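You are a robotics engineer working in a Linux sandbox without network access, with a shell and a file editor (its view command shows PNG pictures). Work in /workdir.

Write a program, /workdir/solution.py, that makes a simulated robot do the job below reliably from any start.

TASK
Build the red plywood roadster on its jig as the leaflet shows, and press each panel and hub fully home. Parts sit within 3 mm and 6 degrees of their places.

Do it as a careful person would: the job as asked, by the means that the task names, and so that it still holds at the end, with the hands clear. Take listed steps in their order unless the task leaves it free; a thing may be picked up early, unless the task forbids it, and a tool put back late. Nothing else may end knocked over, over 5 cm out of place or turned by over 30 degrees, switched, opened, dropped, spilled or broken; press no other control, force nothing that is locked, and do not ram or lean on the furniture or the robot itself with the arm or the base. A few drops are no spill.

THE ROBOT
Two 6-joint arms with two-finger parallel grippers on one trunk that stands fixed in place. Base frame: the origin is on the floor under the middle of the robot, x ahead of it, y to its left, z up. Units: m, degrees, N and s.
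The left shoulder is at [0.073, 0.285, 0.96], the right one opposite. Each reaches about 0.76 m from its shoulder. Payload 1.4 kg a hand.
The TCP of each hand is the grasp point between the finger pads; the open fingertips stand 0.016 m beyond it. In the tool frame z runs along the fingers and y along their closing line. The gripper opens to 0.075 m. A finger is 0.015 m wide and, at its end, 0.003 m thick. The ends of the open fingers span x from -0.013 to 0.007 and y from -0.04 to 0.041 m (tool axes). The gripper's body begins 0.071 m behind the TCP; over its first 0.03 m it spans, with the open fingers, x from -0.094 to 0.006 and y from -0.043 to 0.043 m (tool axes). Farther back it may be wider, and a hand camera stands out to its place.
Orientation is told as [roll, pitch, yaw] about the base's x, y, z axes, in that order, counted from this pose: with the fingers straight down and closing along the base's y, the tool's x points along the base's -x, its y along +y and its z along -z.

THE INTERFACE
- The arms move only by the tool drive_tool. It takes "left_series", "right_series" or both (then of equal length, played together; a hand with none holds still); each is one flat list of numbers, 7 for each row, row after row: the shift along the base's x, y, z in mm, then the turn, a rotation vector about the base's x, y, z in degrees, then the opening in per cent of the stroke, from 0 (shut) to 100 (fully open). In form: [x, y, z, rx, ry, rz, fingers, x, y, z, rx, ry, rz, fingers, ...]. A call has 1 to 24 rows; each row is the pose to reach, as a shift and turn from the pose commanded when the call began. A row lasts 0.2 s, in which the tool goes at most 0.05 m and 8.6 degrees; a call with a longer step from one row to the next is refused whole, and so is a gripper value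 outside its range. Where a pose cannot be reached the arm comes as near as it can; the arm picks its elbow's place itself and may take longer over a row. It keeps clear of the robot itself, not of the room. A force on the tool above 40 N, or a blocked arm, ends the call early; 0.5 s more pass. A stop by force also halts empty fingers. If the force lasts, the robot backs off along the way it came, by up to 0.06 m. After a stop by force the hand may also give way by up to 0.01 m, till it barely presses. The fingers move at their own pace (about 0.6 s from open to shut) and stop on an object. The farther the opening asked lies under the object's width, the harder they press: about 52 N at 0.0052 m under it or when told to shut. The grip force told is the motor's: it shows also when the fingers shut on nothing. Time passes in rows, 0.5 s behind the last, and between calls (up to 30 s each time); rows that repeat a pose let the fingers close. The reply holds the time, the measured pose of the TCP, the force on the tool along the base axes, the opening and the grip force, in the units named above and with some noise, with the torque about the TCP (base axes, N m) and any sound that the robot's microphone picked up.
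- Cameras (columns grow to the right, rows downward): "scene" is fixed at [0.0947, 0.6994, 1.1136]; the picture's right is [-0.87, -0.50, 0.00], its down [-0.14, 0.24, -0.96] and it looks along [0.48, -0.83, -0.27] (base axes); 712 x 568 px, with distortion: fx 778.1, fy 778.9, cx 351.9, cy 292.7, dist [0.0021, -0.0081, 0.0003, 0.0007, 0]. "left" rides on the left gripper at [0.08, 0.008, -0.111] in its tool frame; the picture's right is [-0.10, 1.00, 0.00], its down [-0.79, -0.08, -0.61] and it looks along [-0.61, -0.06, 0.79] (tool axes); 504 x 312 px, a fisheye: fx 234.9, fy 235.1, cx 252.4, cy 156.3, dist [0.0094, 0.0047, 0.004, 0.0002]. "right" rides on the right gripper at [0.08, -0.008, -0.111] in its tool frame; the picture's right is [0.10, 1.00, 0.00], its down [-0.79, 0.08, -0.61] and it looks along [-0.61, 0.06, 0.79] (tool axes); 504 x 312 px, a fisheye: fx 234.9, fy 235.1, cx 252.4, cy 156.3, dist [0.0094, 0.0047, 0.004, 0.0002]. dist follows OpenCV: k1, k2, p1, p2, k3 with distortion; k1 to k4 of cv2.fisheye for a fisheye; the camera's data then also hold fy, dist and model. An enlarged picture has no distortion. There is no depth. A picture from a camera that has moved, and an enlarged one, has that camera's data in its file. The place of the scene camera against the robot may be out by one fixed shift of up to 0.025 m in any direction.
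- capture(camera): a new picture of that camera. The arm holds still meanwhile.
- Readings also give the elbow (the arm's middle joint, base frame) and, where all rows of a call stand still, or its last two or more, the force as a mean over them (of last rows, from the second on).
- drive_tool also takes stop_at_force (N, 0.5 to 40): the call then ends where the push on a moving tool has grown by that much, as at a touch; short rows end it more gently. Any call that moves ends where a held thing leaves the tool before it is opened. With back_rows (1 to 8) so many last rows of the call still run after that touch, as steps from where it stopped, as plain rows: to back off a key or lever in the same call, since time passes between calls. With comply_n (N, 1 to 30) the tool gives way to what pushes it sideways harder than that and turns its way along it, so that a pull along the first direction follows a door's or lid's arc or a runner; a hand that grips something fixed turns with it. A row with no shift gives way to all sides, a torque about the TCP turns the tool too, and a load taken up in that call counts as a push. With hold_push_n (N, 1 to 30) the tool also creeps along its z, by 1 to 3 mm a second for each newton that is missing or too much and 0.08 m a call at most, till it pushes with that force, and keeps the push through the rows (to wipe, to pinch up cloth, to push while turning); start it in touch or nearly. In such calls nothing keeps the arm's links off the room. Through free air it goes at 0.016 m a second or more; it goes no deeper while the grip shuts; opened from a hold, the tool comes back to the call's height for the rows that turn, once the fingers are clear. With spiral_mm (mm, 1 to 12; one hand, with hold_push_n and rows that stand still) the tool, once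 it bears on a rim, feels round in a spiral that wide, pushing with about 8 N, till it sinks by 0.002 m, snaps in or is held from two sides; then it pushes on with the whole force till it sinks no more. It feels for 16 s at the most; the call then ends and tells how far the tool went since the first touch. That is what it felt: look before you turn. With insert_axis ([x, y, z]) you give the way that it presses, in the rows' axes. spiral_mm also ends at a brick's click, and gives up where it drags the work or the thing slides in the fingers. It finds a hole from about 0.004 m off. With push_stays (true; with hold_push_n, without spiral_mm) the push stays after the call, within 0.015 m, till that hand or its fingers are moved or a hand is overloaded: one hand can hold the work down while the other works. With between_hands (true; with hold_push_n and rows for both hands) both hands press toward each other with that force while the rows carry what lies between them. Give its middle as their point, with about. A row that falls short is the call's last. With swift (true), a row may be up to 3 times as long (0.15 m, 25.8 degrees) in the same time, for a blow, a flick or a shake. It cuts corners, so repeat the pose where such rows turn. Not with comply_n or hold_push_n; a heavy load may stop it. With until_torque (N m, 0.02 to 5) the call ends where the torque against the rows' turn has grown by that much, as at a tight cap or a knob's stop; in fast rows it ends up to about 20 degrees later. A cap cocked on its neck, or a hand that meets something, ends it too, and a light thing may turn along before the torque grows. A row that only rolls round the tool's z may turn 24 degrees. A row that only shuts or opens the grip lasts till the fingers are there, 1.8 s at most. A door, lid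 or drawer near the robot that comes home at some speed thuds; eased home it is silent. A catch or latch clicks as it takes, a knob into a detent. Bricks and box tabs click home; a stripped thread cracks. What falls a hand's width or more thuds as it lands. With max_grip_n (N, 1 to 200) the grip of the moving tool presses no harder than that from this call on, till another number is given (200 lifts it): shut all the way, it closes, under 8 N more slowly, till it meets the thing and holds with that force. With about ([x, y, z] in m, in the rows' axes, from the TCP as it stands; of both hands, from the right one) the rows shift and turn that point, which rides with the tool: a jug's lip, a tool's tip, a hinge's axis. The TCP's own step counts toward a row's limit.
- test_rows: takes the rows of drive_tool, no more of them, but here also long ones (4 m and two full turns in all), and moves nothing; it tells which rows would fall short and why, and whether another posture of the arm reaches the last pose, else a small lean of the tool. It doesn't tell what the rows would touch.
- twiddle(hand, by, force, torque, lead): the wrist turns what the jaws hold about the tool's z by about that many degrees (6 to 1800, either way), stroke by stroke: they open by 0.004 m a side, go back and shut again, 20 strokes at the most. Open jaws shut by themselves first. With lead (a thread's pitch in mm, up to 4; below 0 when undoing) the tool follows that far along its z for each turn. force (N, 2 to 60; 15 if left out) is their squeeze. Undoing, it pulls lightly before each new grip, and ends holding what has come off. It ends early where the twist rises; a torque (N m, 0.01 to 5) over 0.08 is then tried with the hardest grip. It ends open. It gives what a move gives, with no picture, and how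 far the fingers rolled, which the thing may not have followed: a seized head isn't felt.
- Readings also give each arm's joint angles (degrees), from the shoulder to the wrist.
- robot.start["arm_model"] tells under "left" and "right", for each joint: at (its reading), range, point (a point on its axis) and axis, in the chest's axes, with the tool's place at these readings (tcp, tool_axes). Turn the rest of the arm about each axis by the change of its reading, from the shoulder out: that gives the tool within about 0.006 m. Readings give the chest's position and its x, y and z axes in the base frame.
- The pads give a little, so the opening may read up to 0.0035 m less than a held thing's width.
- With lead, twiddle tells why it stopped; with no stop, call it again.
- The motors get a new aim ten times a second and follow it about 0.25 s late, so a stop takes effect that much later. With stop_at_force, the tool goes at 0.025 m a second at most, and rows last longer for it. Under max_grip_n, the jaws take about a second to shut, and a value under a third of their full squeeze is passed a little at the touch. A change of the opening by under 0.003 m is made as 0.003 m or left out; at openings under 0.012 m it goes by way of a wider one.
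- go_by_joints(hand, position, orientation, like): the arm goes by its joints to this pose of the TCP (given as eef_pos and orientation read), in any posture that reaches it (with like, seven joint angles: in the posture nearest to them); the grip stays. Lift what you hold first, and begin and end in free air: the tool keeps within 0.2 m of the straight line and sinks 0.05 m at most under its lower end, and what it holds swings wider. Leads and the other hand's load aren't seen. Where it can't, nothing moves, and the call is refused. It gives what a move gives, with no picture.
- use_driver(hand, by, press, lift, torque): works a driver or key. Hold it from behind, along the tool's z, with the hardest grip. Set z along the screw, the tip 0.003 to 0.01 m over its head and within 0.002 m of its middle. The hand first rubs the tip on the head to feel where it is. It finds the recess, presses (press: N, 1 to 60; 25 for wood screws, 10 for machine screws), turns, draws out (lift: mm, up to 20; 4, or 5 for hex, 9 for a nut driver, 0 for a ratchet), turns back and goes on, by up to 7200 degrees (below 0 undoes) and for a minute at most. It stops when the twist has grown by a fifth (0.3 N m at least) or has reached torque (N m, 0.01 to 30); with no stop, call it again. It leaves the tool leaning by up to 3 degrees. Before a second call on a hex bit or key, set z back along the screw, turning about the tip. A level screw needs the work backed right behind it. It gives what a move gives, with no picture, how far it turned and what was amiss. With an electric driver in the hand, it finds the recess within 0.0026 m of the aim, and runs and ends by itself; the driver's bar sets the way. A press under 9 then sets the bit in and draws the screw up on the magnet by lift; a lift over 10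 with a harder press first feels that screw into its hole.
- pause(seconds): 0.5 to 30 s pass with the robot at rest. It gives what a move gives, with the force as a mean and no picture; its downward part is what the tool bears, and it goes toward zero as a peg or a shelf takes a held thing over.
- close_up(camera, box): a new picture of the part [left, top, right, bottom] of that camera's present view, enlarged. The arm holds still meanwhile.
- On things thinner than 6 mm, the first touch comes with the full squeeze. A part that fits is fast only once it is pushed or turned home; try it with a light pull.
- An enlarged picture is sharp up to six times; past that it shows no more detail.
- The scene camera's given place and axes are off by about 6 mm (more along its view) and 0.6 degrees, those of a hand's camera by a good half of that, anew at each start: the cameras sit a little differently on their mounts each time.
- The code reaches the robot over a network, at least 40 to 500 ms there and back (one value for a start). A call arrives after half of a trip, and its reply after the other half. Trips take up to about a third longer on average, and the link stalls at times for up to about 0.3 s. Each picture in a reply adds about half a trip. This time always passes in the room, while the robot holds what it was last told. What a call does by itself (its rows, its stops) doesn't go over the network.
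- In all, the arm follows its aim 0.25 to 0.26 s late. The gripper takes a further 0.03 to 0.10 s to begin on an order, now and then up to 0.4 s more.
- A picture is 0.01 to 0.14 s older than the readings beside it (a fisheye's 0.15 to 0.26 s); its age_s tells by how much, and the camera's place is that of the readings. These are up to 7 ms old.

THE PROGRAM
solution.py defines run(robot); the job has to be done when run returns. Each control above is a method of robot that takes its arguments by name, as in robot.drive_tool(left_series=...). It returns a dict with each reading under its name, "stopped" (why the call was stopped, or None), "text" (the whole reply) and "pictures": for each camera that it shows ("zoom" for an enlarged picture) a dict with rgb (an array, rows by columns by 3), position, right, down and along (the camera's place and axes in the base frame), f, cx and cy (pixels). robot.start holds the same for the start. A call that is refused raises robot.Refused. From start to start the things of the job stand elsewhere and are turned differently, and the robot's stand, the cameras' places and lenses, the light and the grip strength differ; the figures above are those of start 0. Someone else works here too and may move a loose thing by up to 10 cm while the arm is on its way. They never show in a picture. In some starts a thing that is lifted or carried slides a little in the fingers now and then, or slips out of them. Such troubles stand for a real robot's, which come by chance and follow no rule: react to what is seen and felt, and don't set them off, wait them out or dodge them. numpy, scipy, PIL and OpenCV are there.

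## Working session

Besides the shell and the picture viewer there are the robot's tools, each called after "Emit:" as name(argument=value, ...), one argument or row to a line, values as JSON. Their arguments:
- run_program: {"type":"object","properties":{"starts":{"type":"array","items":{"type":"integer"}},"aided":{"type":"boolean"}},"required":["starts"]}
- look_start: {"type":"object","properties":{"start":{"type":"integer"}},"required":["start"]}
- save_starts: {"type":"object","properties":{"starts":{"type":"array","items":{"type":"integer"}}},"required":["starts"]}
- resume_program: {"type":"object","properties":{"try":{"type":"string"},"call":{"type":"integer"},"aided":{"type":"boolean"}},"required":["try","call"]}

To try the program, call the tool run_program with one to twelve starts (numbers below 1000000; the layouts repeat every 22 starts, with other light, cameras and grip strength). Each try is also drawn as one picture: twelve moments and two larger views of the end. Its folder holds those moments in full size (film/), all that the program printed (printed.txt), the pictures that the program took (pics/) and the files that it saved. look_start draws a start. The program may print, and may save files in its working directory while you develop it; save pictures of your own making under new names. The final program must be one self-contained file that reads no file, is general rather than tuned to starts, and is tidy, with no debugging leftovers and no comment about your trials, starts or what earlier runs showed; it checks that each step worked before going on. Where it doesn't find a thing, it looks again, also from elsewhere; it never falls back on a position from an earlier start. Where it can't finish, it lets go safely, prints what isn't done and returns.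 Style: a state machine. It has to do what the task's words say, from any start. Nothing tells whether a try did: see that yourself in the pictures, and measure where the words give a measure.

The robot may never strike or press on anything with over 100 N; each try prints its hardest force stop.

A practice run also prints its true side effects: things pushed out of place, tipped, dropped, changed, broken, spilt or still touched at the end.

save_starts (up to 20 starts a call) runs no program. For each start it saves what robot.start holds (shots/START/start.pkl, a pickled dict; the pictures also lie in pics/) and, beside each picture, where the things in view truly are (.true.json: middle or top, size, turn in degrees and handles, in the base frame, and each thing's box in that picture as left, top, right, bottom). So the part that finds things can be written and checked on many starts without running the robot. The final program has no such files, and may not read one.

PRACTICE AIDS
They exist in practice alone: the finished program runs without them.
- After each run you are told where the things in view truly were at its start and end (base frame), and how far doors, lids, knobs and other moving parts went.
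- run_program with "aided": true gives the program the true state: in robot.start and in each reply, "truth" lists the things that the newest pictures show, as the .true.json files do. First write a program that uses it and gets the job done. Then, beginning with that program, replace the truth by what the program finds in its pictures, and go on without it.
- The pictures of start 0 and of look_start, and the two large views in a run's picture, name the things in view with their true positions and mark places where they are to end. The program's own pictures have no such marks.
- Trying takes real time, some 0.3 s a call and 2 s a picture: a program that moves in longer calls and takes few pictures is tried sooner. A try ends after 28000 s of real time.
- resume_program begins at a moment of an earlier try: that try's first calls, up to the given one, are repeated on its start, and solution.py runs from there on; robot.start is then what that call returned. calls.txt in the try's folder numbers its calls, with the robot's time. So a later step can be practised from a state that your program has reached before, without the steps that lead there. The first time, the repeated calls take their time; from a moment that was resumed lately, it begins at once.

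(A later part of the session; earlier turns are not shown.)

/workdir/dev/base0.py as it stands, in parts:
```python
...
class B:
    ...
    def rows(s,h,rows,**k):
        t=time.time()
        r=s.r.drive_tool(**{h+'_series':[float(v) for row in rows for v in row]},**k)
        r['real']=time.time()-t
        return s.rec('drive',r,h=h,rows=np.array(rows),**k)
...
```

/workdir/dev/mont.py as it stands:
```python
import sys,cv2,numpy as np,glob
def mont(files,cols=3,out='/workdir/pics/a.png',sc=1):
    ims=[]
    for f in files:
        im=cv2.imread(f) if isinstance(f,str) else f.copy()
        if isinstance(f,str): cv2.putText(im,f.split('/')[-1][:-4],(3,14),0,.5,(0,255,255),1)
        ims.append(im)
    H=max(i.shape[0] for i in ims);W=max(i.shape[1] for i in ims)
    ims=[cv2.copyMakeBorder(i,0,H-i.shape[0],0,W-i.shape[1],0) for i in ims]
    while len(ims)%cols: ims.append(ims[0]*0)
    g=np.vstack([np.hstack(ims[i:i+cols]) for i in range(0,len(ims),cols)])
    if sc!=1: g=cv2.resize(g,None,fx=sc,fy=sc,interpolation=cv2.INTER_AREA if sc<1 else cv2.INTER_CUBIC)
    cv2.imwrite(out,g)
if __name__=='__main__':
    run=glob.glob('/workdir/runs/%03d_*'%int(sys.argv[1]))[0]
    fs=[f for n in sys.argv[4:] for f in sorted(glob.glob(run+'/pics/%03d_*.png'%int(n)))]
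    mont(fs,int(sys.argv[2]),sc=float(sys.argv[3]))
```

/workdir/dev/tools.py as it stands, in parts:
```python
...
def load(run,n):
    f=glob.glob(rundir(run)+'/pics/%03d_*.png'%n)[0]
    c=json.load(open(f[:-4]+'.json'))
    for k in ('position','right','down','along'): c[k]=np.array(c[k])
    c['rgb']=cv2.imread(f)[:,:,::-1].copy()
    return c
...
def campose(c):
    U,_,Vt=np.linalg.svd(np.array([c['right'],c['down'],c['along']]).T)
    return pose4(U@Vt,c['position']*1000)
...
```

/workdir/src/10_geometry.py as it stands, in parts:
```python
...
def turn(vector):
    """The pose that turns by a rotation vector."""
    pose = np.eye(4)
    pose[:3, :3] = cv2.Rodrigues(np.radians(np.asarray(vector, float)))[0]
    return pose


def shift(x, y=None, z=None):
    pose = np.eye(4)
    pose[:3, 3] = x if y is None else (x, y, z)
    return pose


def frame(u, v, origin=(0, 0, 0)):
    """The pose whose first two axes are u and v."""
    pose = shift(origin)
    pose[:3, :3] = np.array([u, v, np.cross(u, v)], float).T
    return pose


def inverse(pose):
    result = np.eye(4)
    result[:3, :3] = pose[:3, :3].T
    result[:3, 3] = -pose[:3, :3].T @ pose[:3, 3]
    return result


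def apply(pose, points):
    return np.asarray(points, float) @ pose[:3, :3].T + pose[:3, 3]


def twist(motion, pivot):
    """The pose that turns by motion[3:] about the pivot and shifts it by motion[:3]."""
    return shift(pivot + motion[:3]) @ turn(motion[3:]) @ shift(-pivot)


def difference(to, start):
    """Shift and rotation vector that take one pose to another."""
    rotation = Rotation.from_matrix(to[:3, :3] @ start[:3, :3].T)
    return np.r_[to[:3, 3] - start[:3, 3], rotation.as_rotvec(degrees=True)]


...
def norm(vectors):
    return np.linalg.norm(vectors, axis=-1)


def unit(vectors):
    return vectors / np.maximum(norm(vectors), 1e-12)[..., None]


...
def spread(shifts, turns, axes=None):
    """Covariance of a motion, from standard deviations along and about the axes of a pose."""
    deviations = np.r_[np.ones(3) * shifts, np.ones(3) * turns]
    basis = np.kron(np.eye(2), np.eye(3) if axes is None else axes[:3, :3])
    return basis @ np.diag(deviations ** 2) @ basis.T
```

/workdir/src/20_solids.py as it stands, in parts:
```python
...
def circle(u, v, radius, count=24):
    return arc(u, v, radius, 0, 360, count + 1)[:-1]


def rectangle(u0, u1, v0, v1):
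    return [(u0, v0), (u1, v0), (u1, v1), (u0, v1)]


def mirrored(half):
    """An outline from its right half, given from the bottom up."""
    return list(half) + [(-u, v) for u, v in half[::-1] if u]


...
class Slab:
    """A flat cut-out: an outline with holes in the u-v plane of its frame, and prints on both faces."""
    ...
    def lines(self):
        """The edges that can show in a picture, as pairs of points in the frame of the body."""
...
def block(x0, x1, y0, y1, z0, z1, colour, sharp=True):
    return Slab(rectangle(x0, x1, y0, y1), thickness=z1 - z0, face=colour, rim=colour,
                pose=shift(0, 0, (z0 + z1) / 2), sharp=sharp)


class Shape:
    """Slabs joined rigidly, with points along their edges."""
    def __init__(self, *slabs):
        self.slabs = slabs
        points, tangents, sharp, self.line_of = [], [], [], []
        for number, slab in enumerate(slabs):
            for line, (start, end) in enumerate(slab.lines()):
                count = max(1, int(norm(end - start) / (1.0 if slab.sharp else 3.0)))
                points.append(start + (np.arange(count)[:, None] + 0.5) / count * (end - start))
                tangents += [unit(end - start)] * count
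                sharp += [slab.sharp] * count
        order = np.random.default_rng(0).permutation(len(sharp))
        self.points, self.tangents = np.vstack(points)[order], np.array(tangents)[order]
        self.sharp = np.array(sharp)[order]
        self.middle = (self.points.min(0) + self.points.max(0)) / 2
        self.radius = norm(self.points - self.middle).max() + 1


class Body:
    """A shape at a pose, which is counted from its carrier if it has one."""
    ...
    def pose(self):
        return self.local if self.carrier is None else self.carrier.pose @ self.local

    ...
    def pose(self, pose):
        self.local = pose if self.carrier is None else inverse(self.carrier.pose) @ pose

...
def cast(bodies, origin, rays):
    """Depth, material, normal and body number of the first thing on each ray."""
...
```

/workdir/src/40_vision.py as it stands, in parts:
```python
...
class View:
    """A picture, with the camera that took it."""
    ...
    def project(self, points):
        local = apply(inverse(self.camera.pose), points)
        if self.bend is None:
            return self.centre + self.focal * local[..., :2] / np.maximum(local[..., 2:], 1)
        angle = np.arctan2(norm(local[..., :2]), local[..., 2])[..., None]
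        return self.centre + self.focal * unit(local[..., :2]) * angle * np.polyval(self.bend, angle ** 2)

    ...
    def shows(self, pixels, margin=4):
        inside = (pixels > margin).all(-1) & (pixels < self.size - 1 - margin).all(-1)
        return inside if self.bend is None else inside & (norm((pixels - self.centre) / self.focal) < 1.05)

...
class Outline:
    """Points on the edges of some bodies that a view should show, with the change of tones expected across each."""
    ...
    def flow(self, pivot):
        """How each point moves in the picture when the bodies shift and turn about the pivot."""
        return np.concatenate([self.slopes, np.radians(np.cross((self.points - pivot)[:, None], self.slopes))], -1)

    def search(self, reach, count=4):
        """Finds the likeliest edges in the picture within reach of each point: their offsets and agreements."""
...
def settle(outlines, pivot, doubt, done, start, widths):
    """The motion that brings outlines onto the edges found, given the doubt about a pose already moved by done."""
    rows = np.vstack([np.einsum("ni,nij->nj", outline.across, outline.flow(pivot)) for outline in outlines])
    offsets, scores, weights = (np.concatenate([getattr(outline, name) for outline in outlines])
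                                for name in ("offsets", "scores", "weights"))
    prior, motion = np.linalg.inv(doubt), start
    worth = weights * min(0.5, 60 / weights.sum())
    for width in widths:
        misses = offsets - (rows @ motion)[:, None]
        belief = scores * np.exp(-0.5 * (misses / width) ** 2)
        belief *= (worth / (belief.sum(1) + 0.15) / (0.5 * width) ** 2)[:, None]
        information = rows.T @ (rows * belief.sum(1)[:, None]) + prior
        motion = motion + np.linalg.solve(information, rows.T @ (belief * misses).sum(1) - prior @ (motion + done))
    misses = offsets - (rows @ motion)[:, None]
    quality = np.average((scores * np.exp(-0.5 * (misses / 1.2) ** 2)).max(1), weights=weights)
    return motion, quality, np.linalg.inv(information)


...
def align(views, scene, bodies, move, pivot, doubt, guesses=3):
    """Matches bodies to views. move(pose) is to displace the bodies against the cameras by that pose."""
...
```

View /workdir/pics/b.png

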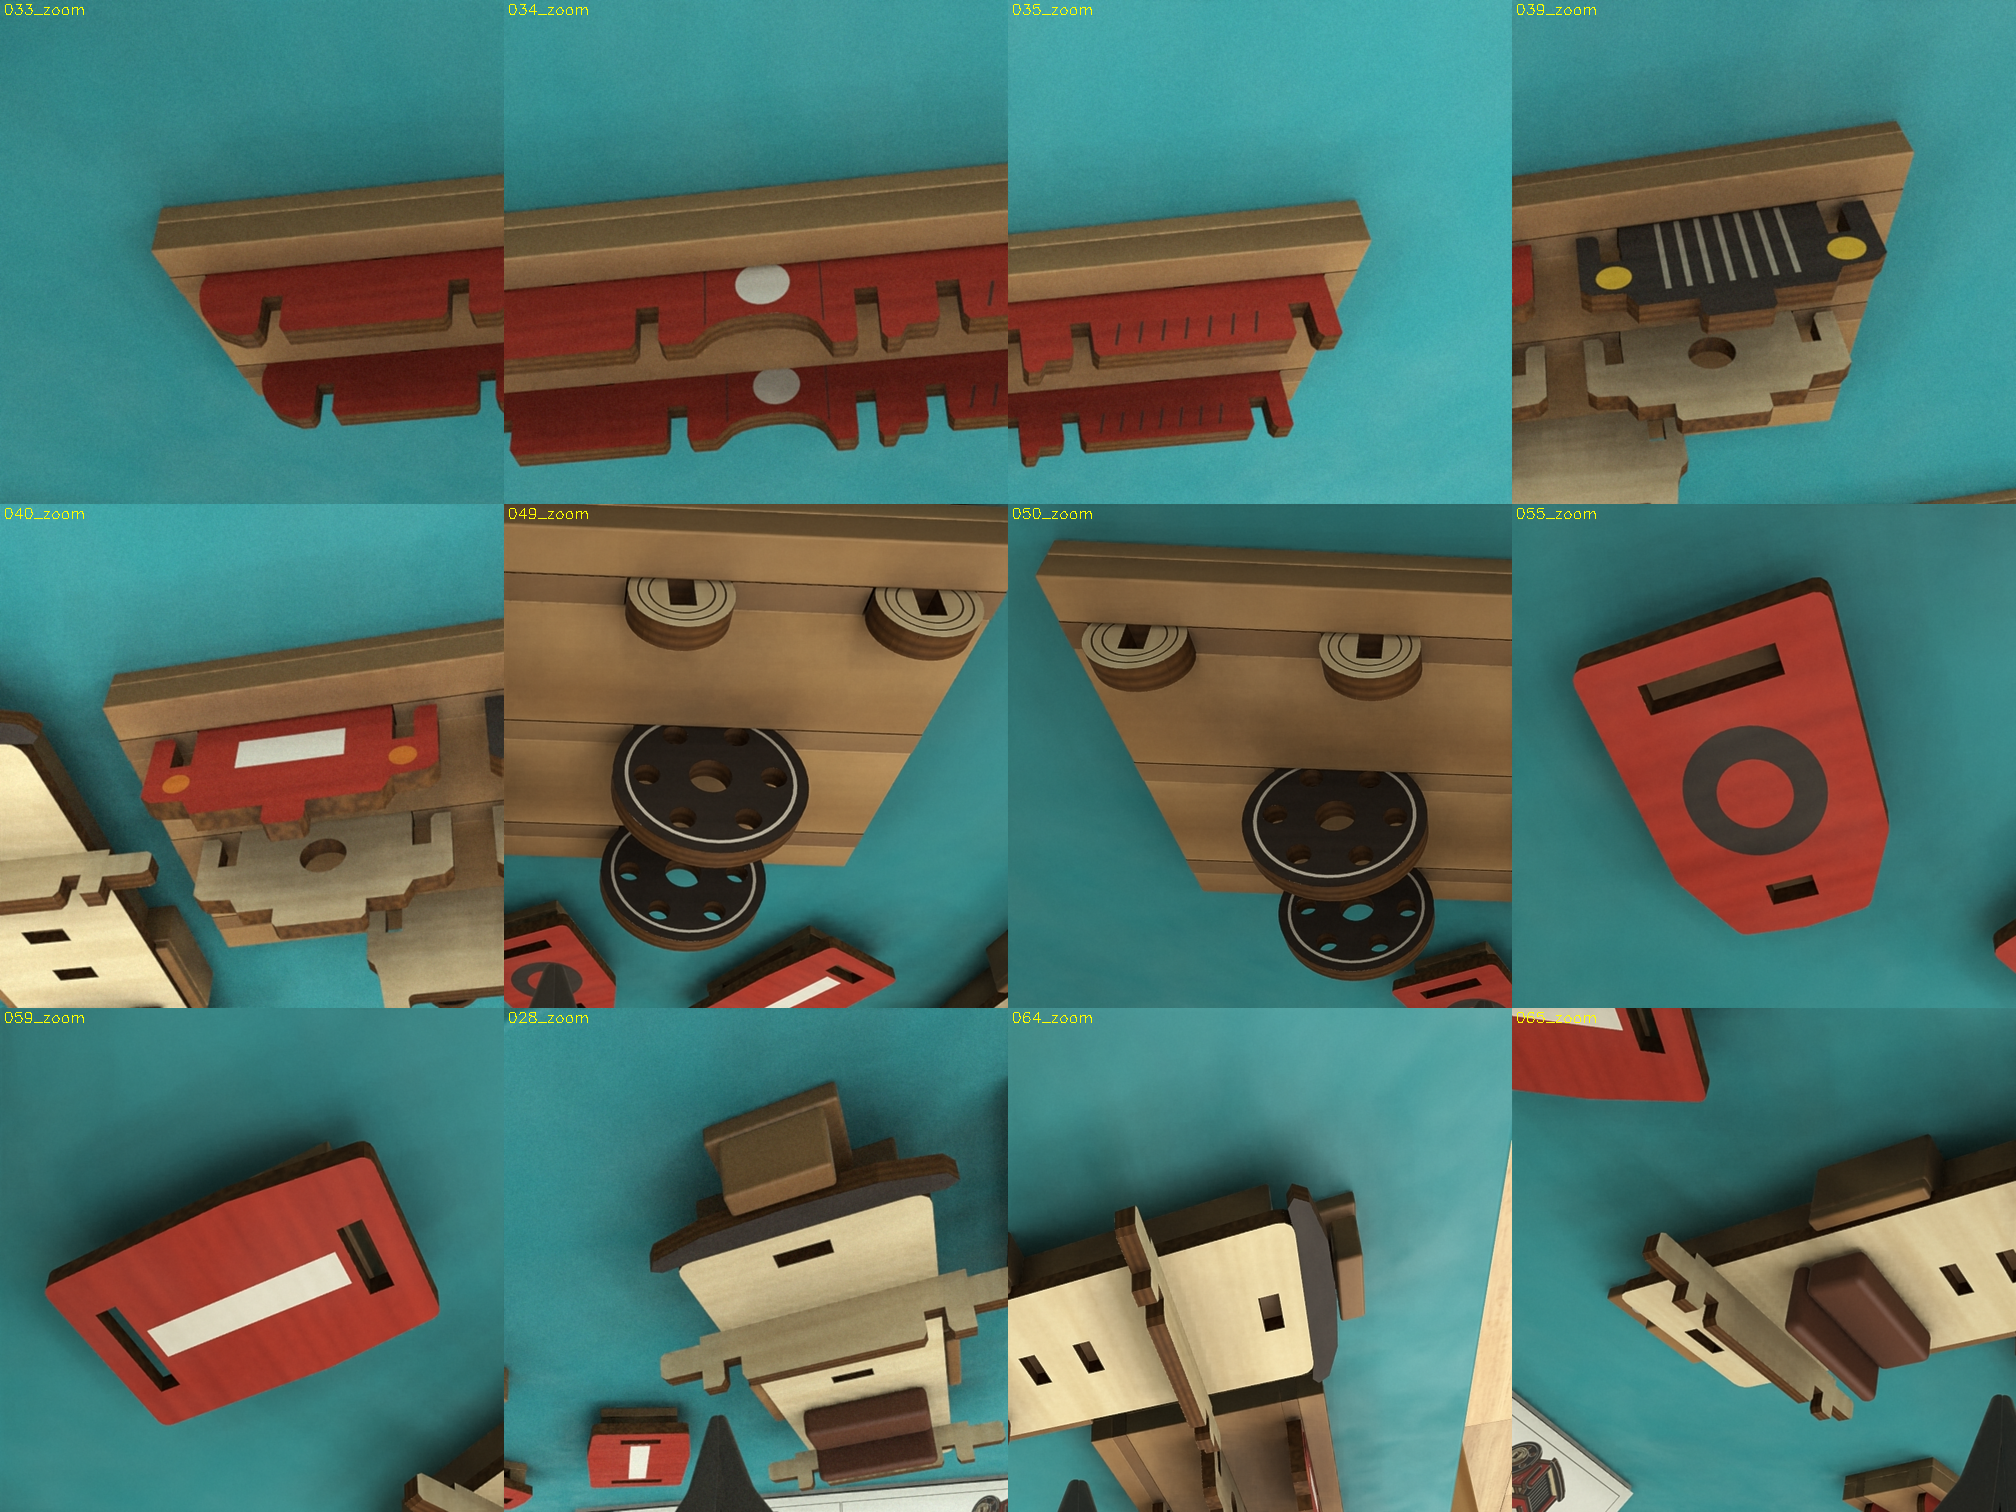

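View /workdir/pics/a.png

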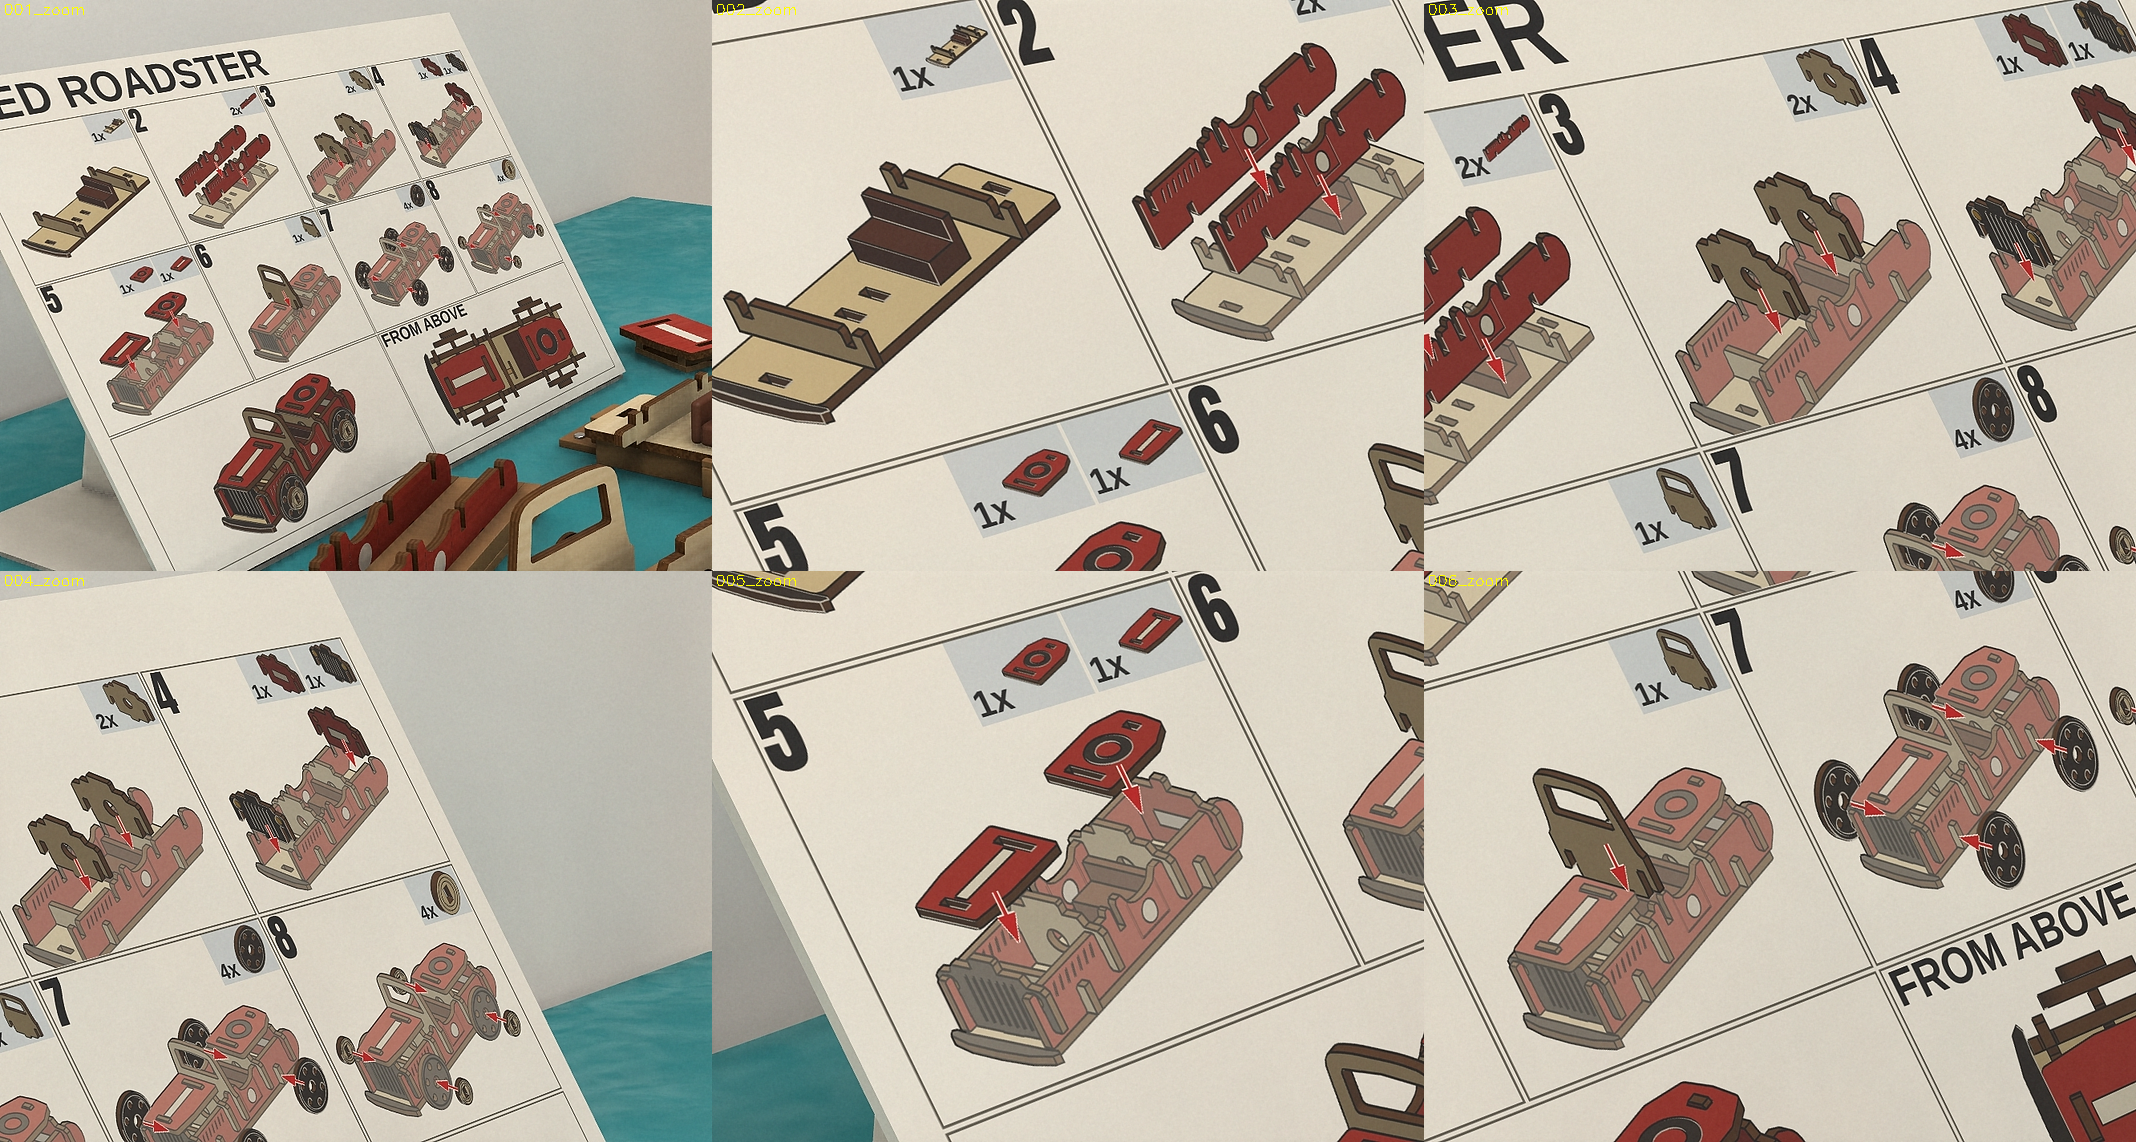

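```bash
cd /workdir; cat > dev/pm.py <<'EOF'
# parametric models for dimension fitting
import sys,numpy as np,json,os
sys.path.insert(0,'/workdir/dev')
from tools import load,campose,rundir,mont,rect
for f in ('10_geometry','20_solids','40_vision'): exec(open('/workdir/src/%s.py'%f).read())
np.set_printoptions(precision=2,suppress=True,linewidth=170)
ACROSS,ALONG=frame(Y,Z),frame(X,Z)
P0=dict(
 fx0=-115,fx1=115,fy=35.5,fr=5,s1=-103.5,s2=-36,s3=-14,s4=46,s5=103,fsw=3.2,fsl=8,
 ax0=-70,ax1=70,aw=44,ah=20,ab=0,an=32.5,anw=3.2,anz=11,anc=1.5,al=59,az0=3,az1=13,ac=1.5,
 b0=-124,b1=-115,by=42,bz=-3,bx2=-120,bx3=-116,by2=25,
 se0=8,se1=35,se2=41,sey=25,sez=12,sez2=30,
 cx=21,cy0=36,cy1=42,cz=-2,jy=30,jx0=-110,jx1=110,jz=-30,stx0=-133,stx1=-125,sty=15,stz=-2,rtx0=116,rtx1=124,
 # side
 x0=-113,x1=127,top=35.5,top2=40,sz=21,sw=3.2,sc=1.5,d0=-1,d1=33,dz=28,cir=7.5,cirx=15,cirz=17,h0=-23,h1=-3,bsz=11,
 e1x=126,e1z=10,e2x=124,e2z=28,e3x=116,e3z=34,e4x=110,lv0=-91,lv1=-45,lz0=15,lz1=30,dr0=-2,dr1=33,
 # cross
 pw=43,ptop=51,psh=43,pshw=28,p1u=30,p1z=37,p2u=40,p2z=35.6,p3z=32.7,pleg=6.7,pn=32.5,pnw=3.2,pnz=21,pnc=1.5,ptc=1.5,tr=10,tt=6,tw=15,
 hr=8,hz=21,lr=5.3,lu=32.8,lz=28.8,gz0=6,gz1=37,gp=6,gw=.8,tlr=4,tlu=33,tlz=29,plu=16,pl0=13,pl1=25,
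 w1u=43,w1z=34,w2u=38,w2z=40,w3u=33,w3z=79,w4u=29,wtop=83,wi0u=29,wi0z=50,wi1u=26,wi1z=74,
 # covers
 c0=-114,c1=-25,cw=28,cn=24,cx2=-82,cs1=10.2,cs2=15.2,csw=3.15,cs1x=-103.5,cs2x=-36,st0=-97,st1=-42,stw=5,
 k0=36,k1=116,k2=93,k3=114,k3w=18,ks1=15.2,ks2=6.2,ks1x=46,ks2x=103,rx=74,r0=9,r1=17,
 # wheel
 wr=28,wh=6.2,w6=3.75,w6r=18.3,wr0=24,wr1=25,ur=13,uw=3.1,uh=5.1,
 # racks
 rsx=130,rsy=35,rsg=21,rso=7,rcx=52,rcy=105,rcg=38,rcp=50,rwx=55.5,rwy=110,rwg=42,rww=45,rh=10,rb=-7,
)
def slots(xs,top,bot,w,c):
    o=[]
    for x,t0,t1 in xs:
        s=np.sign(t0-bot)
        o+=[(x+s*(w+c),t0),(x+s*w,t0-s*c),(x+s*w,bot),(x-s*w,bot),(x-s*w,t1-s*c),(x-s*(w+c),t1)]
    return o
def rounded(u0,u1,v0,v1,r,n=4):
    return arc(u1-r,v1-r,r,0,90,n)+arc(u0+r,v1-r,r,90,180,n)+arc(u0+r,v0+r,r,180,270,n)+arc(u1-r,v0+r,r,270,360,n)
def build(P,which=None):
    p=type('p',(),P);S={}
    def chassis():
        sl=[rectangle(x-p.fsw,x+p.fsw,-p.fsl,p.fsl) for x in (p.s1,p.s2,p.s3,p.s4,p.s5)]
        ax=mirrored([(p.aw,p.ab),(p.aw,p.az0),(p.al-p.ac,p.az0),(p.al,p.az0+p.ac),(p.al,p.az1-p.ac),(p.al-p.ac,p.az1),(p.aw,p.az1),(p.aw,p.ah)]+slots([(p.an,p.ah,p.ah)],p.ah,p.anz,p.anw,p.anc))
        bum=[(-v,u) for u,v in mirrored([(p.by-4,-p.b1),(p.by,-p.bx3),(p.by,-p.bx2),(p.by2,-p.b0)])]
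        return [Slab(rounded(p.fx0,p.fx1,-p.fy,p.fy,p.fr),sl,pose=shift(0,0,-3)),
          Slab(ax,pose=shift(p.ax0,0,0)@ACROSS),Slab(ax,pose=shift(p.ax1,0,0)@ACROSS),
          Slab(bum,face=BLACK,pose=shift(0,0,p.bz)),
          block(p.se0,p.se1,-p.sey,p.sey,0,p.sez,LEATHER,False),block(p.se1,p.se2,-p.sey,p.sey,0,p.sez2,LEATHER,False),
          block(p.jx0,p.jx1,-p.jy,p.jy,p.jz,-6,BEECH,False),block(-p.cx,p.cx,p.cy0,p.cy1,p.jz,p.cz,BEECH,False),block(-p.cx,p.cx,-p.cy1,-p.cy0,p.jz,p.cz,BEECH,False),
          block(p.stx0,p.stx1,-p.sty,p.sty,p.jz,p.stz,BEECH,False),block(p.rtx0,p.rtx1,-p.sty,p.sty,p.jz,p.stz,BEECH,False)]
    def side():
        t=np.linspace(0,np.pi,9)
        o=[(p.x0,0)]+slots([(p.ax0,0,0),(p.ax1,0,0)],0,p.bsz,p.sw,p.sc)+[(p.x1-8,0),(p.e1x,p.e1z),(p.x1,19),(p.e2x,p.e2z),(p.e3x,p.e3z),(p.e4x,p.top)]
        o+=slots([(p.s5,p.top,p.top),(p.s4,p.top,p.top)],0,p.sz,p.sw,p.sc)
        o+=list(zip((p.d0+p.d1)/2+(p.d1-p.d0)/2*np.cos(t),p.top-(p.top-p.dz)*np.sin(t)))+[(p.h1,p.top2)]
        o+=slots([(p.s3,p.top2,p.top2)],0,p.sz,p.sw,p.sc)+[(p.h0,p.top2),(p.h0-3,p.top)]+slots([(p.s2,p.top,p.top),(p.s1,p.top,p.top)],0,p.sz,p.sw,p.sc)+[(p.x0,p.top)]
        return [Slab(o,prints=[(circle(p.cirx,p.cirz,p.cir),WHITE)],face=RED,pose=ALONG)]
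    def feet():
        return [(8-1.5,-6),(8,-4.5),(8,0)]+slots([(p.pn,0,p.pleg)],0,p.pnz,p.pnw,p.pnc)+[(p.pw,p.pleg)]
    def cross(t):
        return mirrored(feet()+[(p.pw,p.p3z),(p.p2u,p.p2z),(p.p1u,p.p1z),(p.pshw,p.psh),(t,p.psh),(t,p.ptop-p.ptc),(t-p.ptc,p.ptop)])
    def wall(): return [Slab(cross(p.tw),[circle(0,p.hz,p.hr)],pose=ACROSS)]
    def radiator(): return [Slab(cross(p.tr),prints=[(circle(s*p.lu,p.lz,p.lr,16),YELLOW) for s in(-1,1)]+[(rectangle(k*p.gp-p.gw,k*p.gp+p.gw,p.gz0,p.gz1),METAL) for k in range(-3,4)],face=BLACK,pose=ACROSS)]
    def tailboard(): return [Slab(cross(p.tt),prints=[(circle(s*p.tlu,p.tlz,p.tlr,16),ORANGE) for s in(-1,1)]+[(rectangle(-p.plu,p.plu,p.pl0,p.pl1),WHITE)],face=RED,pose=ACROSS)]
    def windscreen(): return [Slab(mirrored(feet()+[(p.w1u,p.w1z),(p.w2u,p.w2z),(p.w3u,p.w3z),(p.w4u,p.wtop)]),[mirrored([(p.wi0u,p.wi0z),(p.wi1u,p.wi1z)])],pose=ACROSS)]
    sw=lambda h:[(v,u) for u,v in mirrored(h)]
    def cover(): return [Slab(sw([(p.cn-2,p.c0),(p.cn,p.c0+2),(p.cw,p.cx2),(p.cw,p.c1-2),(p.cw-2,p.c1)]),[rectangle(p.cs1x-p.csw,p.cs1x+p.csw,-p.cs1,p.cs1),rectangle(p.cs2x-p.csw,p.cs2x+p.csw,-p.cs2,p.cs2)],[(rectangle(p.st0,p.st1,-p.stw,p.stw),WHITE)],face=RED)]
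    def deck(): return [Slab(sw([(p.cw-2,p.k0),(p.cw,p.k0+2),(p.cw,p.k2),(p.k3w,p.k3),(0,p.k1)]),[rectangle(p.ks1x-p.csw,p.ks1x+p.csw,-p.ks1,p.ks1),rectangle(p.ks2x-p.csw,p.ks2x+p.csw,-p.ks2,p.ks2)],[(circle(p.rx,0,p.r1,32),BLACK),(circle(p.rx,0,p.r0),RED)],face=RED)]
    def wheel(): return [Slab(circle(0,0,p.wr,48),[circle(0,0,p.wh)]+[circle(u,v,p.w6,16) for u,v in circle(0,0,p.w6r,6)],[(circle(0,0,p.wr1,48),WHITE),(circle(0,0,p.wr0,48),BLACK)],face=BLACK,pose=ALONG)]
    def hub(): return [Slab(circle(0,0,p.ur,32),[rectangle(-p.uw,p.uw,-p.uh,p.uh)],pose=ALONG)]
    def rs(): return [block(-p.rsy,p.rsy,-p.rsx,p.rsx,p.rb,p.rh,BEECH,False)]
    def rc(): return [block(-p.rcx,p.rcx,-p.rcy,p.rcy,p.rb,p.rh,BEECH,False)]
    def rw(): return [block(-p.rwx,p.rwx,-p.rwy,p.rwy,p.rb,p.rh,BEECH,False)]
    F=dict(chassis=chassis,side=side,wall=wall,radiator=radiator,tailboard=tailboard,windscreen=windscreen,cover=cover,deck=deck,wheel=wheel,hub=hub,rs=rs,rc=rc,rw=rw)
    return {k:F[k]() for k in (which or F)}
def params():
    P=dict(P0)
    if os.path.exists('/workdir/dev/P.json'): P.update(json.load(open('/workdir/dev/P.json')))
    return P
TABLE_S=Shape(Slab(rectangle(200,1000,-700,700),thickness=20,face=TABLE,rim=TABLE,pose=shift(0,0,730),sharp=False))
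def world(P,start,jig):
    S={k:Shape(*v) for k,v in build(P).items()};p=type('p',(),P)
    th=json.load(open(f'/workdir/shots/{start}/pics/000_scene.true.json'))['things']
    g=lambda n:[t for t in th if n in t['name']]
    c=lambda n:np.mean([t['centre'] for t in g(n)],0)*1000
    B={'table':Body('table',TABLE_S),'chassis':Body('chassis',S['chassis'],shift(jig[0],jig[1],770)@turn([0,0,jig[2]]))}
    def add(n,s,l,c=None): B[n]=Body(n,S[s],l,B[c] if c else None)
    add('rs','rs',shift(*c('body side')[:2],747)@turn([0,0,g('body side')[0]['yaw']+180]))
    for i,s in enumerate((-1,1)): add('side%d'%i,'side',shift(s*p.rsg,p.rso,0)@turn([0,0,-90]),'rs')
    add('rc','rc',shift(*c('cross wall')[:2],747)@turn([0,0,g('cross wall')[0]['yaw']+90]))
    for n,s,x,y in (('radiator','radiator',-1,1),('tailboard','tailboard',-1,-1),('wall0','wall',0,1),('wall1','wall',0,-1),('windscreen','windscreen',1,0)): add(n,s,shift(x*p.rcg,y*p.rcp,6),'rc')
    add('rw','rw',shift(*c('road wheel')[:2],747)@turn([0,0,g('road wheel')[0]['yaw']+90])@shift(-p.rwg/2,0,0))
    for i in range(4):
        add('wheel%d'%i,'wheel',shift(p.rwg*(i//2),p.rww*(1-2*(i%2)),28)@turn([0,0,90]),'rw')
        add('hub%d'%i,'hub',shift(-p.rwg,90-60*i,13)@turn([0,0,90]),'rw')
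    add('cover','cover',shift(c('engine'))@turn([0,0,g('engine')[0]['yaw']+90])@shift(69.5,0,0))
    add('deck','deck',shift(c('rear deck'))@turn([0,0,g('rear deck')[0]['yaw']+90])@shift(-76,0,0))
    return B
def overlay(view,scene,bodies,sc=2,col=(0,255,255)):
    im=cv2.resize(view.raw[:,:,::-1],None,fx=sc,fy=sc,interpolation=cv2.INTER_CUBIC)
    o=view.camera.pose[:3,3]
    pts=np.vstack([apply(b.pose,b.shape.points) for b in bodies]);px=view.project(pts);k=view.shows(px,0)
    pts,px=pts[k],px[k];k=cast(scene,o,unit(pts-o))[0]>norm(pts-o)-.4
    for u,v in px[k]: cv2.circle(im,(int(((u+.5)*sc-.5)*16),int(((v+.5)*sc-.5)*16)),12,col,-1,cv2.LINE_AA,4)
    return im
def mkviews(run,ns):
    c=load(run,ns[0]);cam=Body('cam',None,campose(c));V=[]
    for n in ns:
        c=load(run,n);v=View(c,cam);v.raw=c['rgb'];v.n=(run,n);V.append(v)
    return cam,V
EOF
cat > dev/f1.py <<'EOF'
from pm import *
import time
P=params();B=world(P,15,(492,104,1));scene=list(B.values())
G=[([15],[16,17,18],['chassis']),([21],[22,23],['chassis']),([27],[28],['chassis']),([63],[64,65],['chassis'])]
ims=[]
for f,z,names in G:
    cam,V=mkviews(9,f+z);bs=[B[n] for n in names];c0=cam.pose
    def mv(T): cam.pose=inverse(T)@cam.pose
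    t=time.time()
    fit=align(V[:1],scene,bs,mv,cam.pose[:3,3].copy(),spread(10,3));print(f,round(fit.quality,2),round(fit.support),difference(cam.pose,c0),round(time.time()-t,2))
    fit=align(V[1:],scene,bs,mv,bs[0].middle,spread(2,1.5));print(z,round(fit.quality,2),round(fit.support),difference(cam.pose,c0),round(time.time()-t,2))
    ims+=[overlay(v,scene,bs,1.3) for v in V[1:]]
mont(ims[:6],3)
EOF
cd dev; python3 f1.py
```

```text
[15] 0.77 459 [-26.64   2.85   5.91   0.35  -0.12   1.28] 0.36
[16, 17, 18] 0.73 1745 [-27.55   1.79   3.02   0.48  -0.63   1.35] 1.11
[21] 0.68 470 [-25.85   9.22   8.88   1.13   0.4    1.71] 0.4
[22, 23] 0.76 1130 [-27.66   8.75   4.02   0.5   -0.22   1.99] 0.92
[27] 0.7 373 [-26.84   1.87   1.52   0.43   0.1    1.03] 0.51
[28] 0.66 738 [-26.61   1.48   0.78   0.45   0.     1.08] 1.43
[63] 0.65 426 [-15.49   4.68   5.61  -1.2    0.87   0.67] 0.38
[64, 65] 0.77 1010 [-16.61   5.26   1.44  -0.65   0.43   0.46] 0.83
```

View /workdir/pics/a.png

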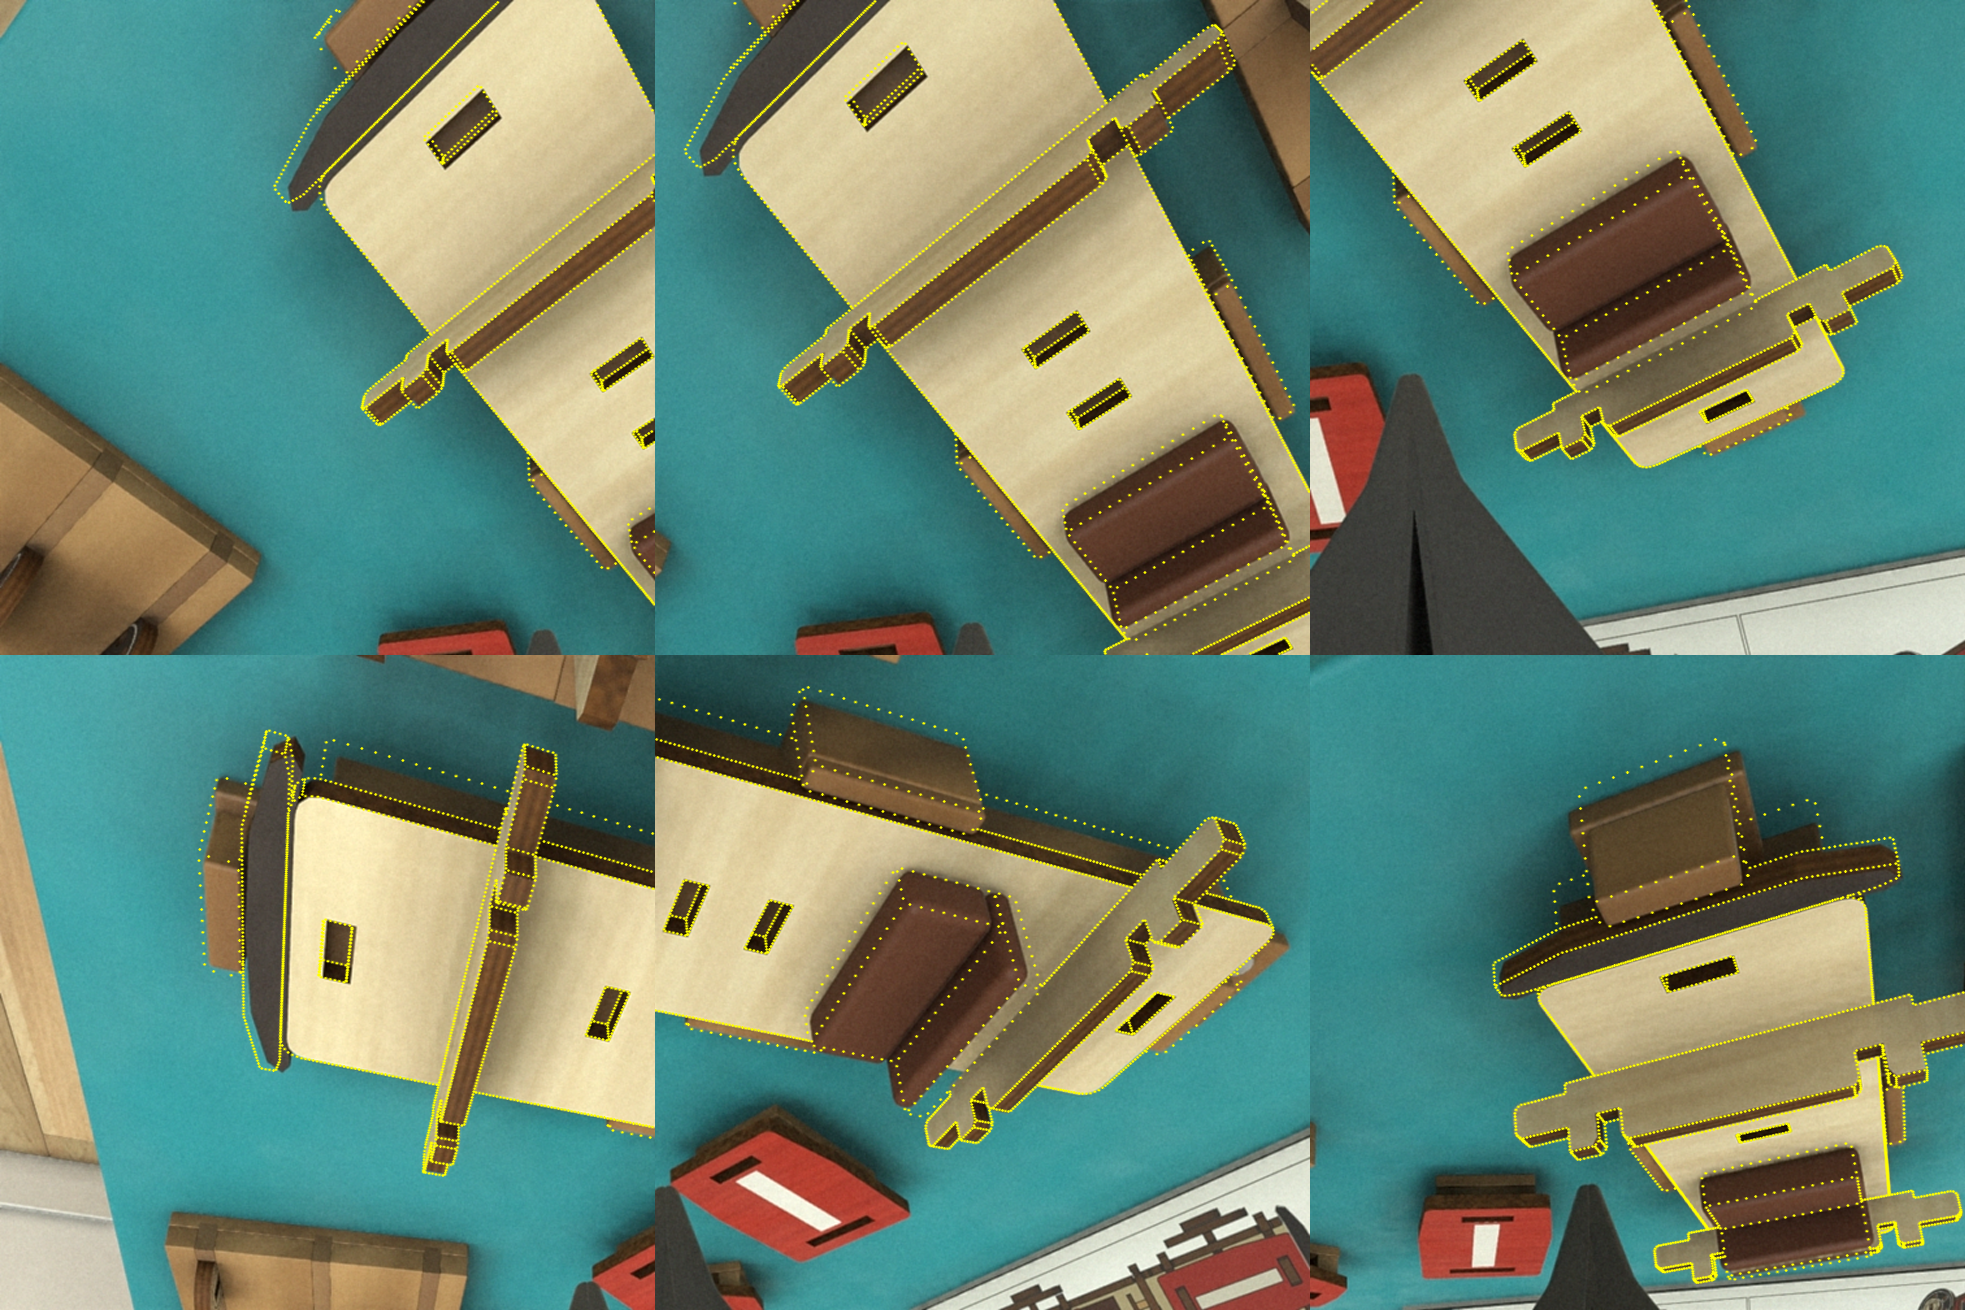

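```bash
cd /workdir; sed -i 's/        points, tangents, sharp, self.line_of = \[\], \[\], \[\], \[\]/        points, tangents, sharp = [], [], []/; s/        for number, slab in enumerate(slabs):/        for slab in slabs:/; s/            for line, (start, end) in enumerate(slab.lines()):/            for start, end in slab.lines():/' src/20_solids.py
cat > dev/ba.py <<'EOF'
from pm import *
from scipy.spatial import cKDTree
import pickle,time
def jac(P,name,keys,builder):
    sl=builder(P,[name])[name];L=np.vstack([s.lines() for s in sl])
    pts=[];li=[];fr=[];k=0
    for s in sl:
        for a,b in s.lines():
            n=max(1,int(norm(b-a)/(1.0 if s.sharp else 3.0)));f=(np.arange(n)+.5)/n
            pts.append(a+f[:,None]*(b-a));li+=[k]*n;fr+=list(f);k+=1
    li=np.array(li);fr=np.array(fr)[:,None];J={}
    old=Slab.painted;Slab.painted=lambda s:None
    for key in keys:
        Q=dict(P);Q[key]+=1e-4;L2=np.vstack([s.lines() for s in builder(Q,[name])[name]])
        if L2.shape!=L.shape: continue
        d=(L2-L)/1e-4
        if np.abs(d).max()>1e-3: J[key]=d[li,0]*(1-fr)+d[li,1]*fr
    Slab.painted=old
    return cKDTree(np.vstack(pts)),J
def kind(n): return n.rstrip('0123')
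def bundle(P,groups,fixed,its,builder=build,sig=3.0,loose={},verbose=True):
    """groups: (cam,views,B(dict of scene),names)"""
    keys=[k for k in P if k not in fixed];Pi=dict(P)
    free=[]
    for cam,V,B,names in groups:
        for n in names:
            if B[n].carrier is not None and B[n] not in free and not getattr(B[n],'rigid',0): free.append(B[n])
    acc={id(b):np.zeros(6) for b in free}
    for reach,width in its:
        kinds={kind(n) for g in groups for n in g[3]}
        S={k:Shape(*v) for k,v in builder(P,kinds).items()};JJ={k:jac(P,k,keys,builder) for k in kinds}
        for g in groups:
            for n,b in g[2].items():
                if kind(n) in S: b.shape=S[kind(n)]
        N=len(keys)+6*len(groups)+6*len(free);R=[];O=[];SC=[];W=[];piv=[]
        for gi,(cam,V,B,names) in enumerate(groups):
            bs=[B[n] for n in names];pv=np.mean([b.middle for b in bs],0);piv.append(pv)
            for v in V:
                o=Outline(v,list(B.values()),bs,2.0,False,3)
                if len(o.pixels)<5: continue
                o.search(reach);rows=np.zeros((len(o.pixels),N));g=np.einsum('ni,nij->nj',o.across,o.slopes)
                rows[:,len(keys)+6*gi:len(keys)+6*gi+6]=np.einsum('ni,nij->nj',o.across,o.flow(pv))
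                w=o.weights.copy()
                for bi,b in enumerate(bs):
                    m=o.owners==bi
                    if not m.any(): continue
                    tree,J=JJ[kind(b.name)];idx=tree.query(apply(inverse(b.pose),o.points[m]))[1];gl=g[m]@b.pose[:3,:3]
                    for k,d in J.items(): rows[m,keys.index(k)]=np.sum(gl*d[idx],1)
                    if b in free:
                        c=len(keys)+6*len(groups)+6*free.index(b);rows[m,c:c+6]=np.einsum('ni,nij->nj',o.across,o.flow(b.middle))[m]
                R.append(rows.astype('f4'));O.append(o.offsets);SC.append(o.scores);W.append(w)
        R=np.vstack(R);O=np.vstack(O);SC=np.vstack(SC);W=np.concatenate(W)
        pr=np.r_[[1/sig**2]*len(keys),[1e-3]*6*len(groups),np.tile(1/np.array([2,2,.3,1.5,1.5,1.])**2,len(free))]
        off=np.r_[[P[k]-Pi[k] for k in keys],[0]*6*len(groups),*[acc[id(b)] for b in free]]
        x=np.zeros(N)
        for wd in np.geomspace(width,max(.8,width/3),8):
            ms=O-(R@x)[:,None];be=SC*np.exp(-.5*(ms/wd)**2);be*=(W*.2/(be.sum(1)+.15)/(.5*wd)**2)[:,None]
            H=R.T@(R*be.sum(1)[:,None].astype('f4'))+np.diag(pr);x+=np.linalg.solve(H,R.T@(be*ms).sum(1)-pr*(x+off))
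        ms=O-(R@x)[:,None];q=np.average((SC*np.exp(-.5*(ms/1.2)**2)).max(1),weights=W);print('q',round(q,3),len(W),flush=True)
        for i,k in enumerate(keys): P[k]+=x[i]
        for i,b in enumerate(free):
            c=len(keys)+6*len(groups)+6*i;b.pose=twist(x[c:c+6],b.middle)@b.pose;acc[id(b)]+=x[c:c+6]
        for gi,g in enumerate(groups): g[0].pose=inverse(twist(x[len(keys)+6*gi:len(keys)+6*gi+6],piv[gi]))@g[0].pose
    sd=np.sqrt(np.diag(np.linalg.inv(H)))
    if verbose:
        print('  '.join(f'{k}={P[k]:.2f}({sd[i]:.2f})' for i,k in enumerate(keys) if sd[i]<sig*.95))
        for b in free: print(b.name,acc[id(b)])
    S={k:Shape(*v) for k,v in builder(P,kinds).items()}
    for g in groups:
        for n,b in g[2].items():
            if kind(n) in S: b.shape=S[kind(n)]
    return P
def group(B,run,f,z,names,d=(10,3)):
    cam,V=mkviews(run,f+z);bs=[B[n] for n in names];c0=cam.pose;scene=list(B.values())
    def mv(T): cam.pose=inverse(T)@cam.pose
    pv=np.mean([b.middle for b in bs],0)
    if f: fit=align(V[:1],scene,bs,mv,cam.pose[:3,3].copy(),spread(*d));fit=align(V[1:],scene,bs,mv,pv,spread(2,1.5));V=V[1:]
    else: fit=align(V,scene,bs,mv,pv,spread(*d))
    print(run,z,round(fit.quality,2),round(fit.support),difference(cam.pose,c0),flush=True)
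    return cam,V,B,names
def show(groups,out,cols=3,sc=1.3):
    mont([overlay(v,list(B.values()),[B[n] for n in names],sc) for cam,V,B,names in groups for v in V],cols,'/workdir/pics/'+out)
def keep(P): json.dump({k:round(float(v),3) for k,v in P.items()},open('/workdir/dev/P.json','w'))
EOF
cat > dev/f2.py <<'EOF'
from ba import *
P=params();P.update(b0=-123,b1=-113,fx0=-113,fx1=115,jz=-26,by=43,bx2=-116,bx3=-113.5,stx0=-131,stx1=-123)
B=world(P,15,(519,100,0));c=['chassis']
G=[group(B,9,*a,c) for a in (([15],[16,17,18]),([21],[22,23]),([27],[28]),([63],[64,65]))]+[group(B,9,[],[6],c,(12,1))]
bundle(P,G,['ax0','ax1','ab','fsw'][:3],[(9,5),(6,3),(4,2),(3,1.2)]);keep(P);show(G,'a.png')
EOF
cd dev; time python3 f2.py
```

```text
9 [16, 17, 18] 0.79 1775 [-0.24  0.14  2.19  0.45 -0.78  0.38]
9 [22, 23] 0.79 1168 [ 1.49  6.25  3.19  0.43 -0.38  1.09]
9 [28] 0.77 757 [3.26 2.07 0.03 0.43 0.05 0.08]
9 [64, 65] 0.81 1017 [ 5.9   4.32 -0.59 -0.51  0.13 -0.81]
9 [6] 0.84 680 [-22.47 -14.62  -8.72   0.52  -1.29  -0.61]
q 0.862 9237
q 0.886 9318
q 0.897 9383
q 0.893 9451
fx0=-114.00(0.03)  fx1=114.11(0.06)  fy=36.04(0.02)  fr=5.11(0.11)  s1=-102.93(0.03)  s2=-35.95(0.03)  s3=-13.96(0.03)  s4=46.17(0.17)  s5=103.02(0.06)  fsw=3.30(0.01)  fsl=8.28(0.02)  aw=43.99(0.04)  ah=19.96(0.03)  an=32.97(0.03)  anw=3.19(0.03)  anz=11.02(0.05)  anc=1.65(0.07)  al=59.50(0.05)  az0=2.91(0.04)  az1=13.01(0.04)  ac=1.66(0.08)  b0=-125.24(0.04)  b1=-113.97(0.03)  by=42.46(0.06)  bz=-3.02(0.04)  bx2=-118.38(0.06)  bx3=-113.00(0.08)  by2=13.77(0.27)  se0=10.27(0.04)  se1=31.56(0.08)  se2=37.85(0.08)  sey=26.62(0.03)  sez=12.02(0.07)  sez2=27.18(0.09)  cx=21.67(0.07)  cy0=36.83(0.06)  cy1=41.88(0.03)  cz=-1.98(0.06)  jy=29.81(0.05)  jx0=-107.77(0.09)  jx1=107.76(0.29)  jz=-25.63(0.07)  stx0=-132.77(0.06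)  stx1=-124.73(0.17)  sty=13.75(0.07)  stz=-1.96(0.10)  rtx1=123.84(0.18)
real	0m11.486s
user	0m10.050s
sys	0m0.433s
```

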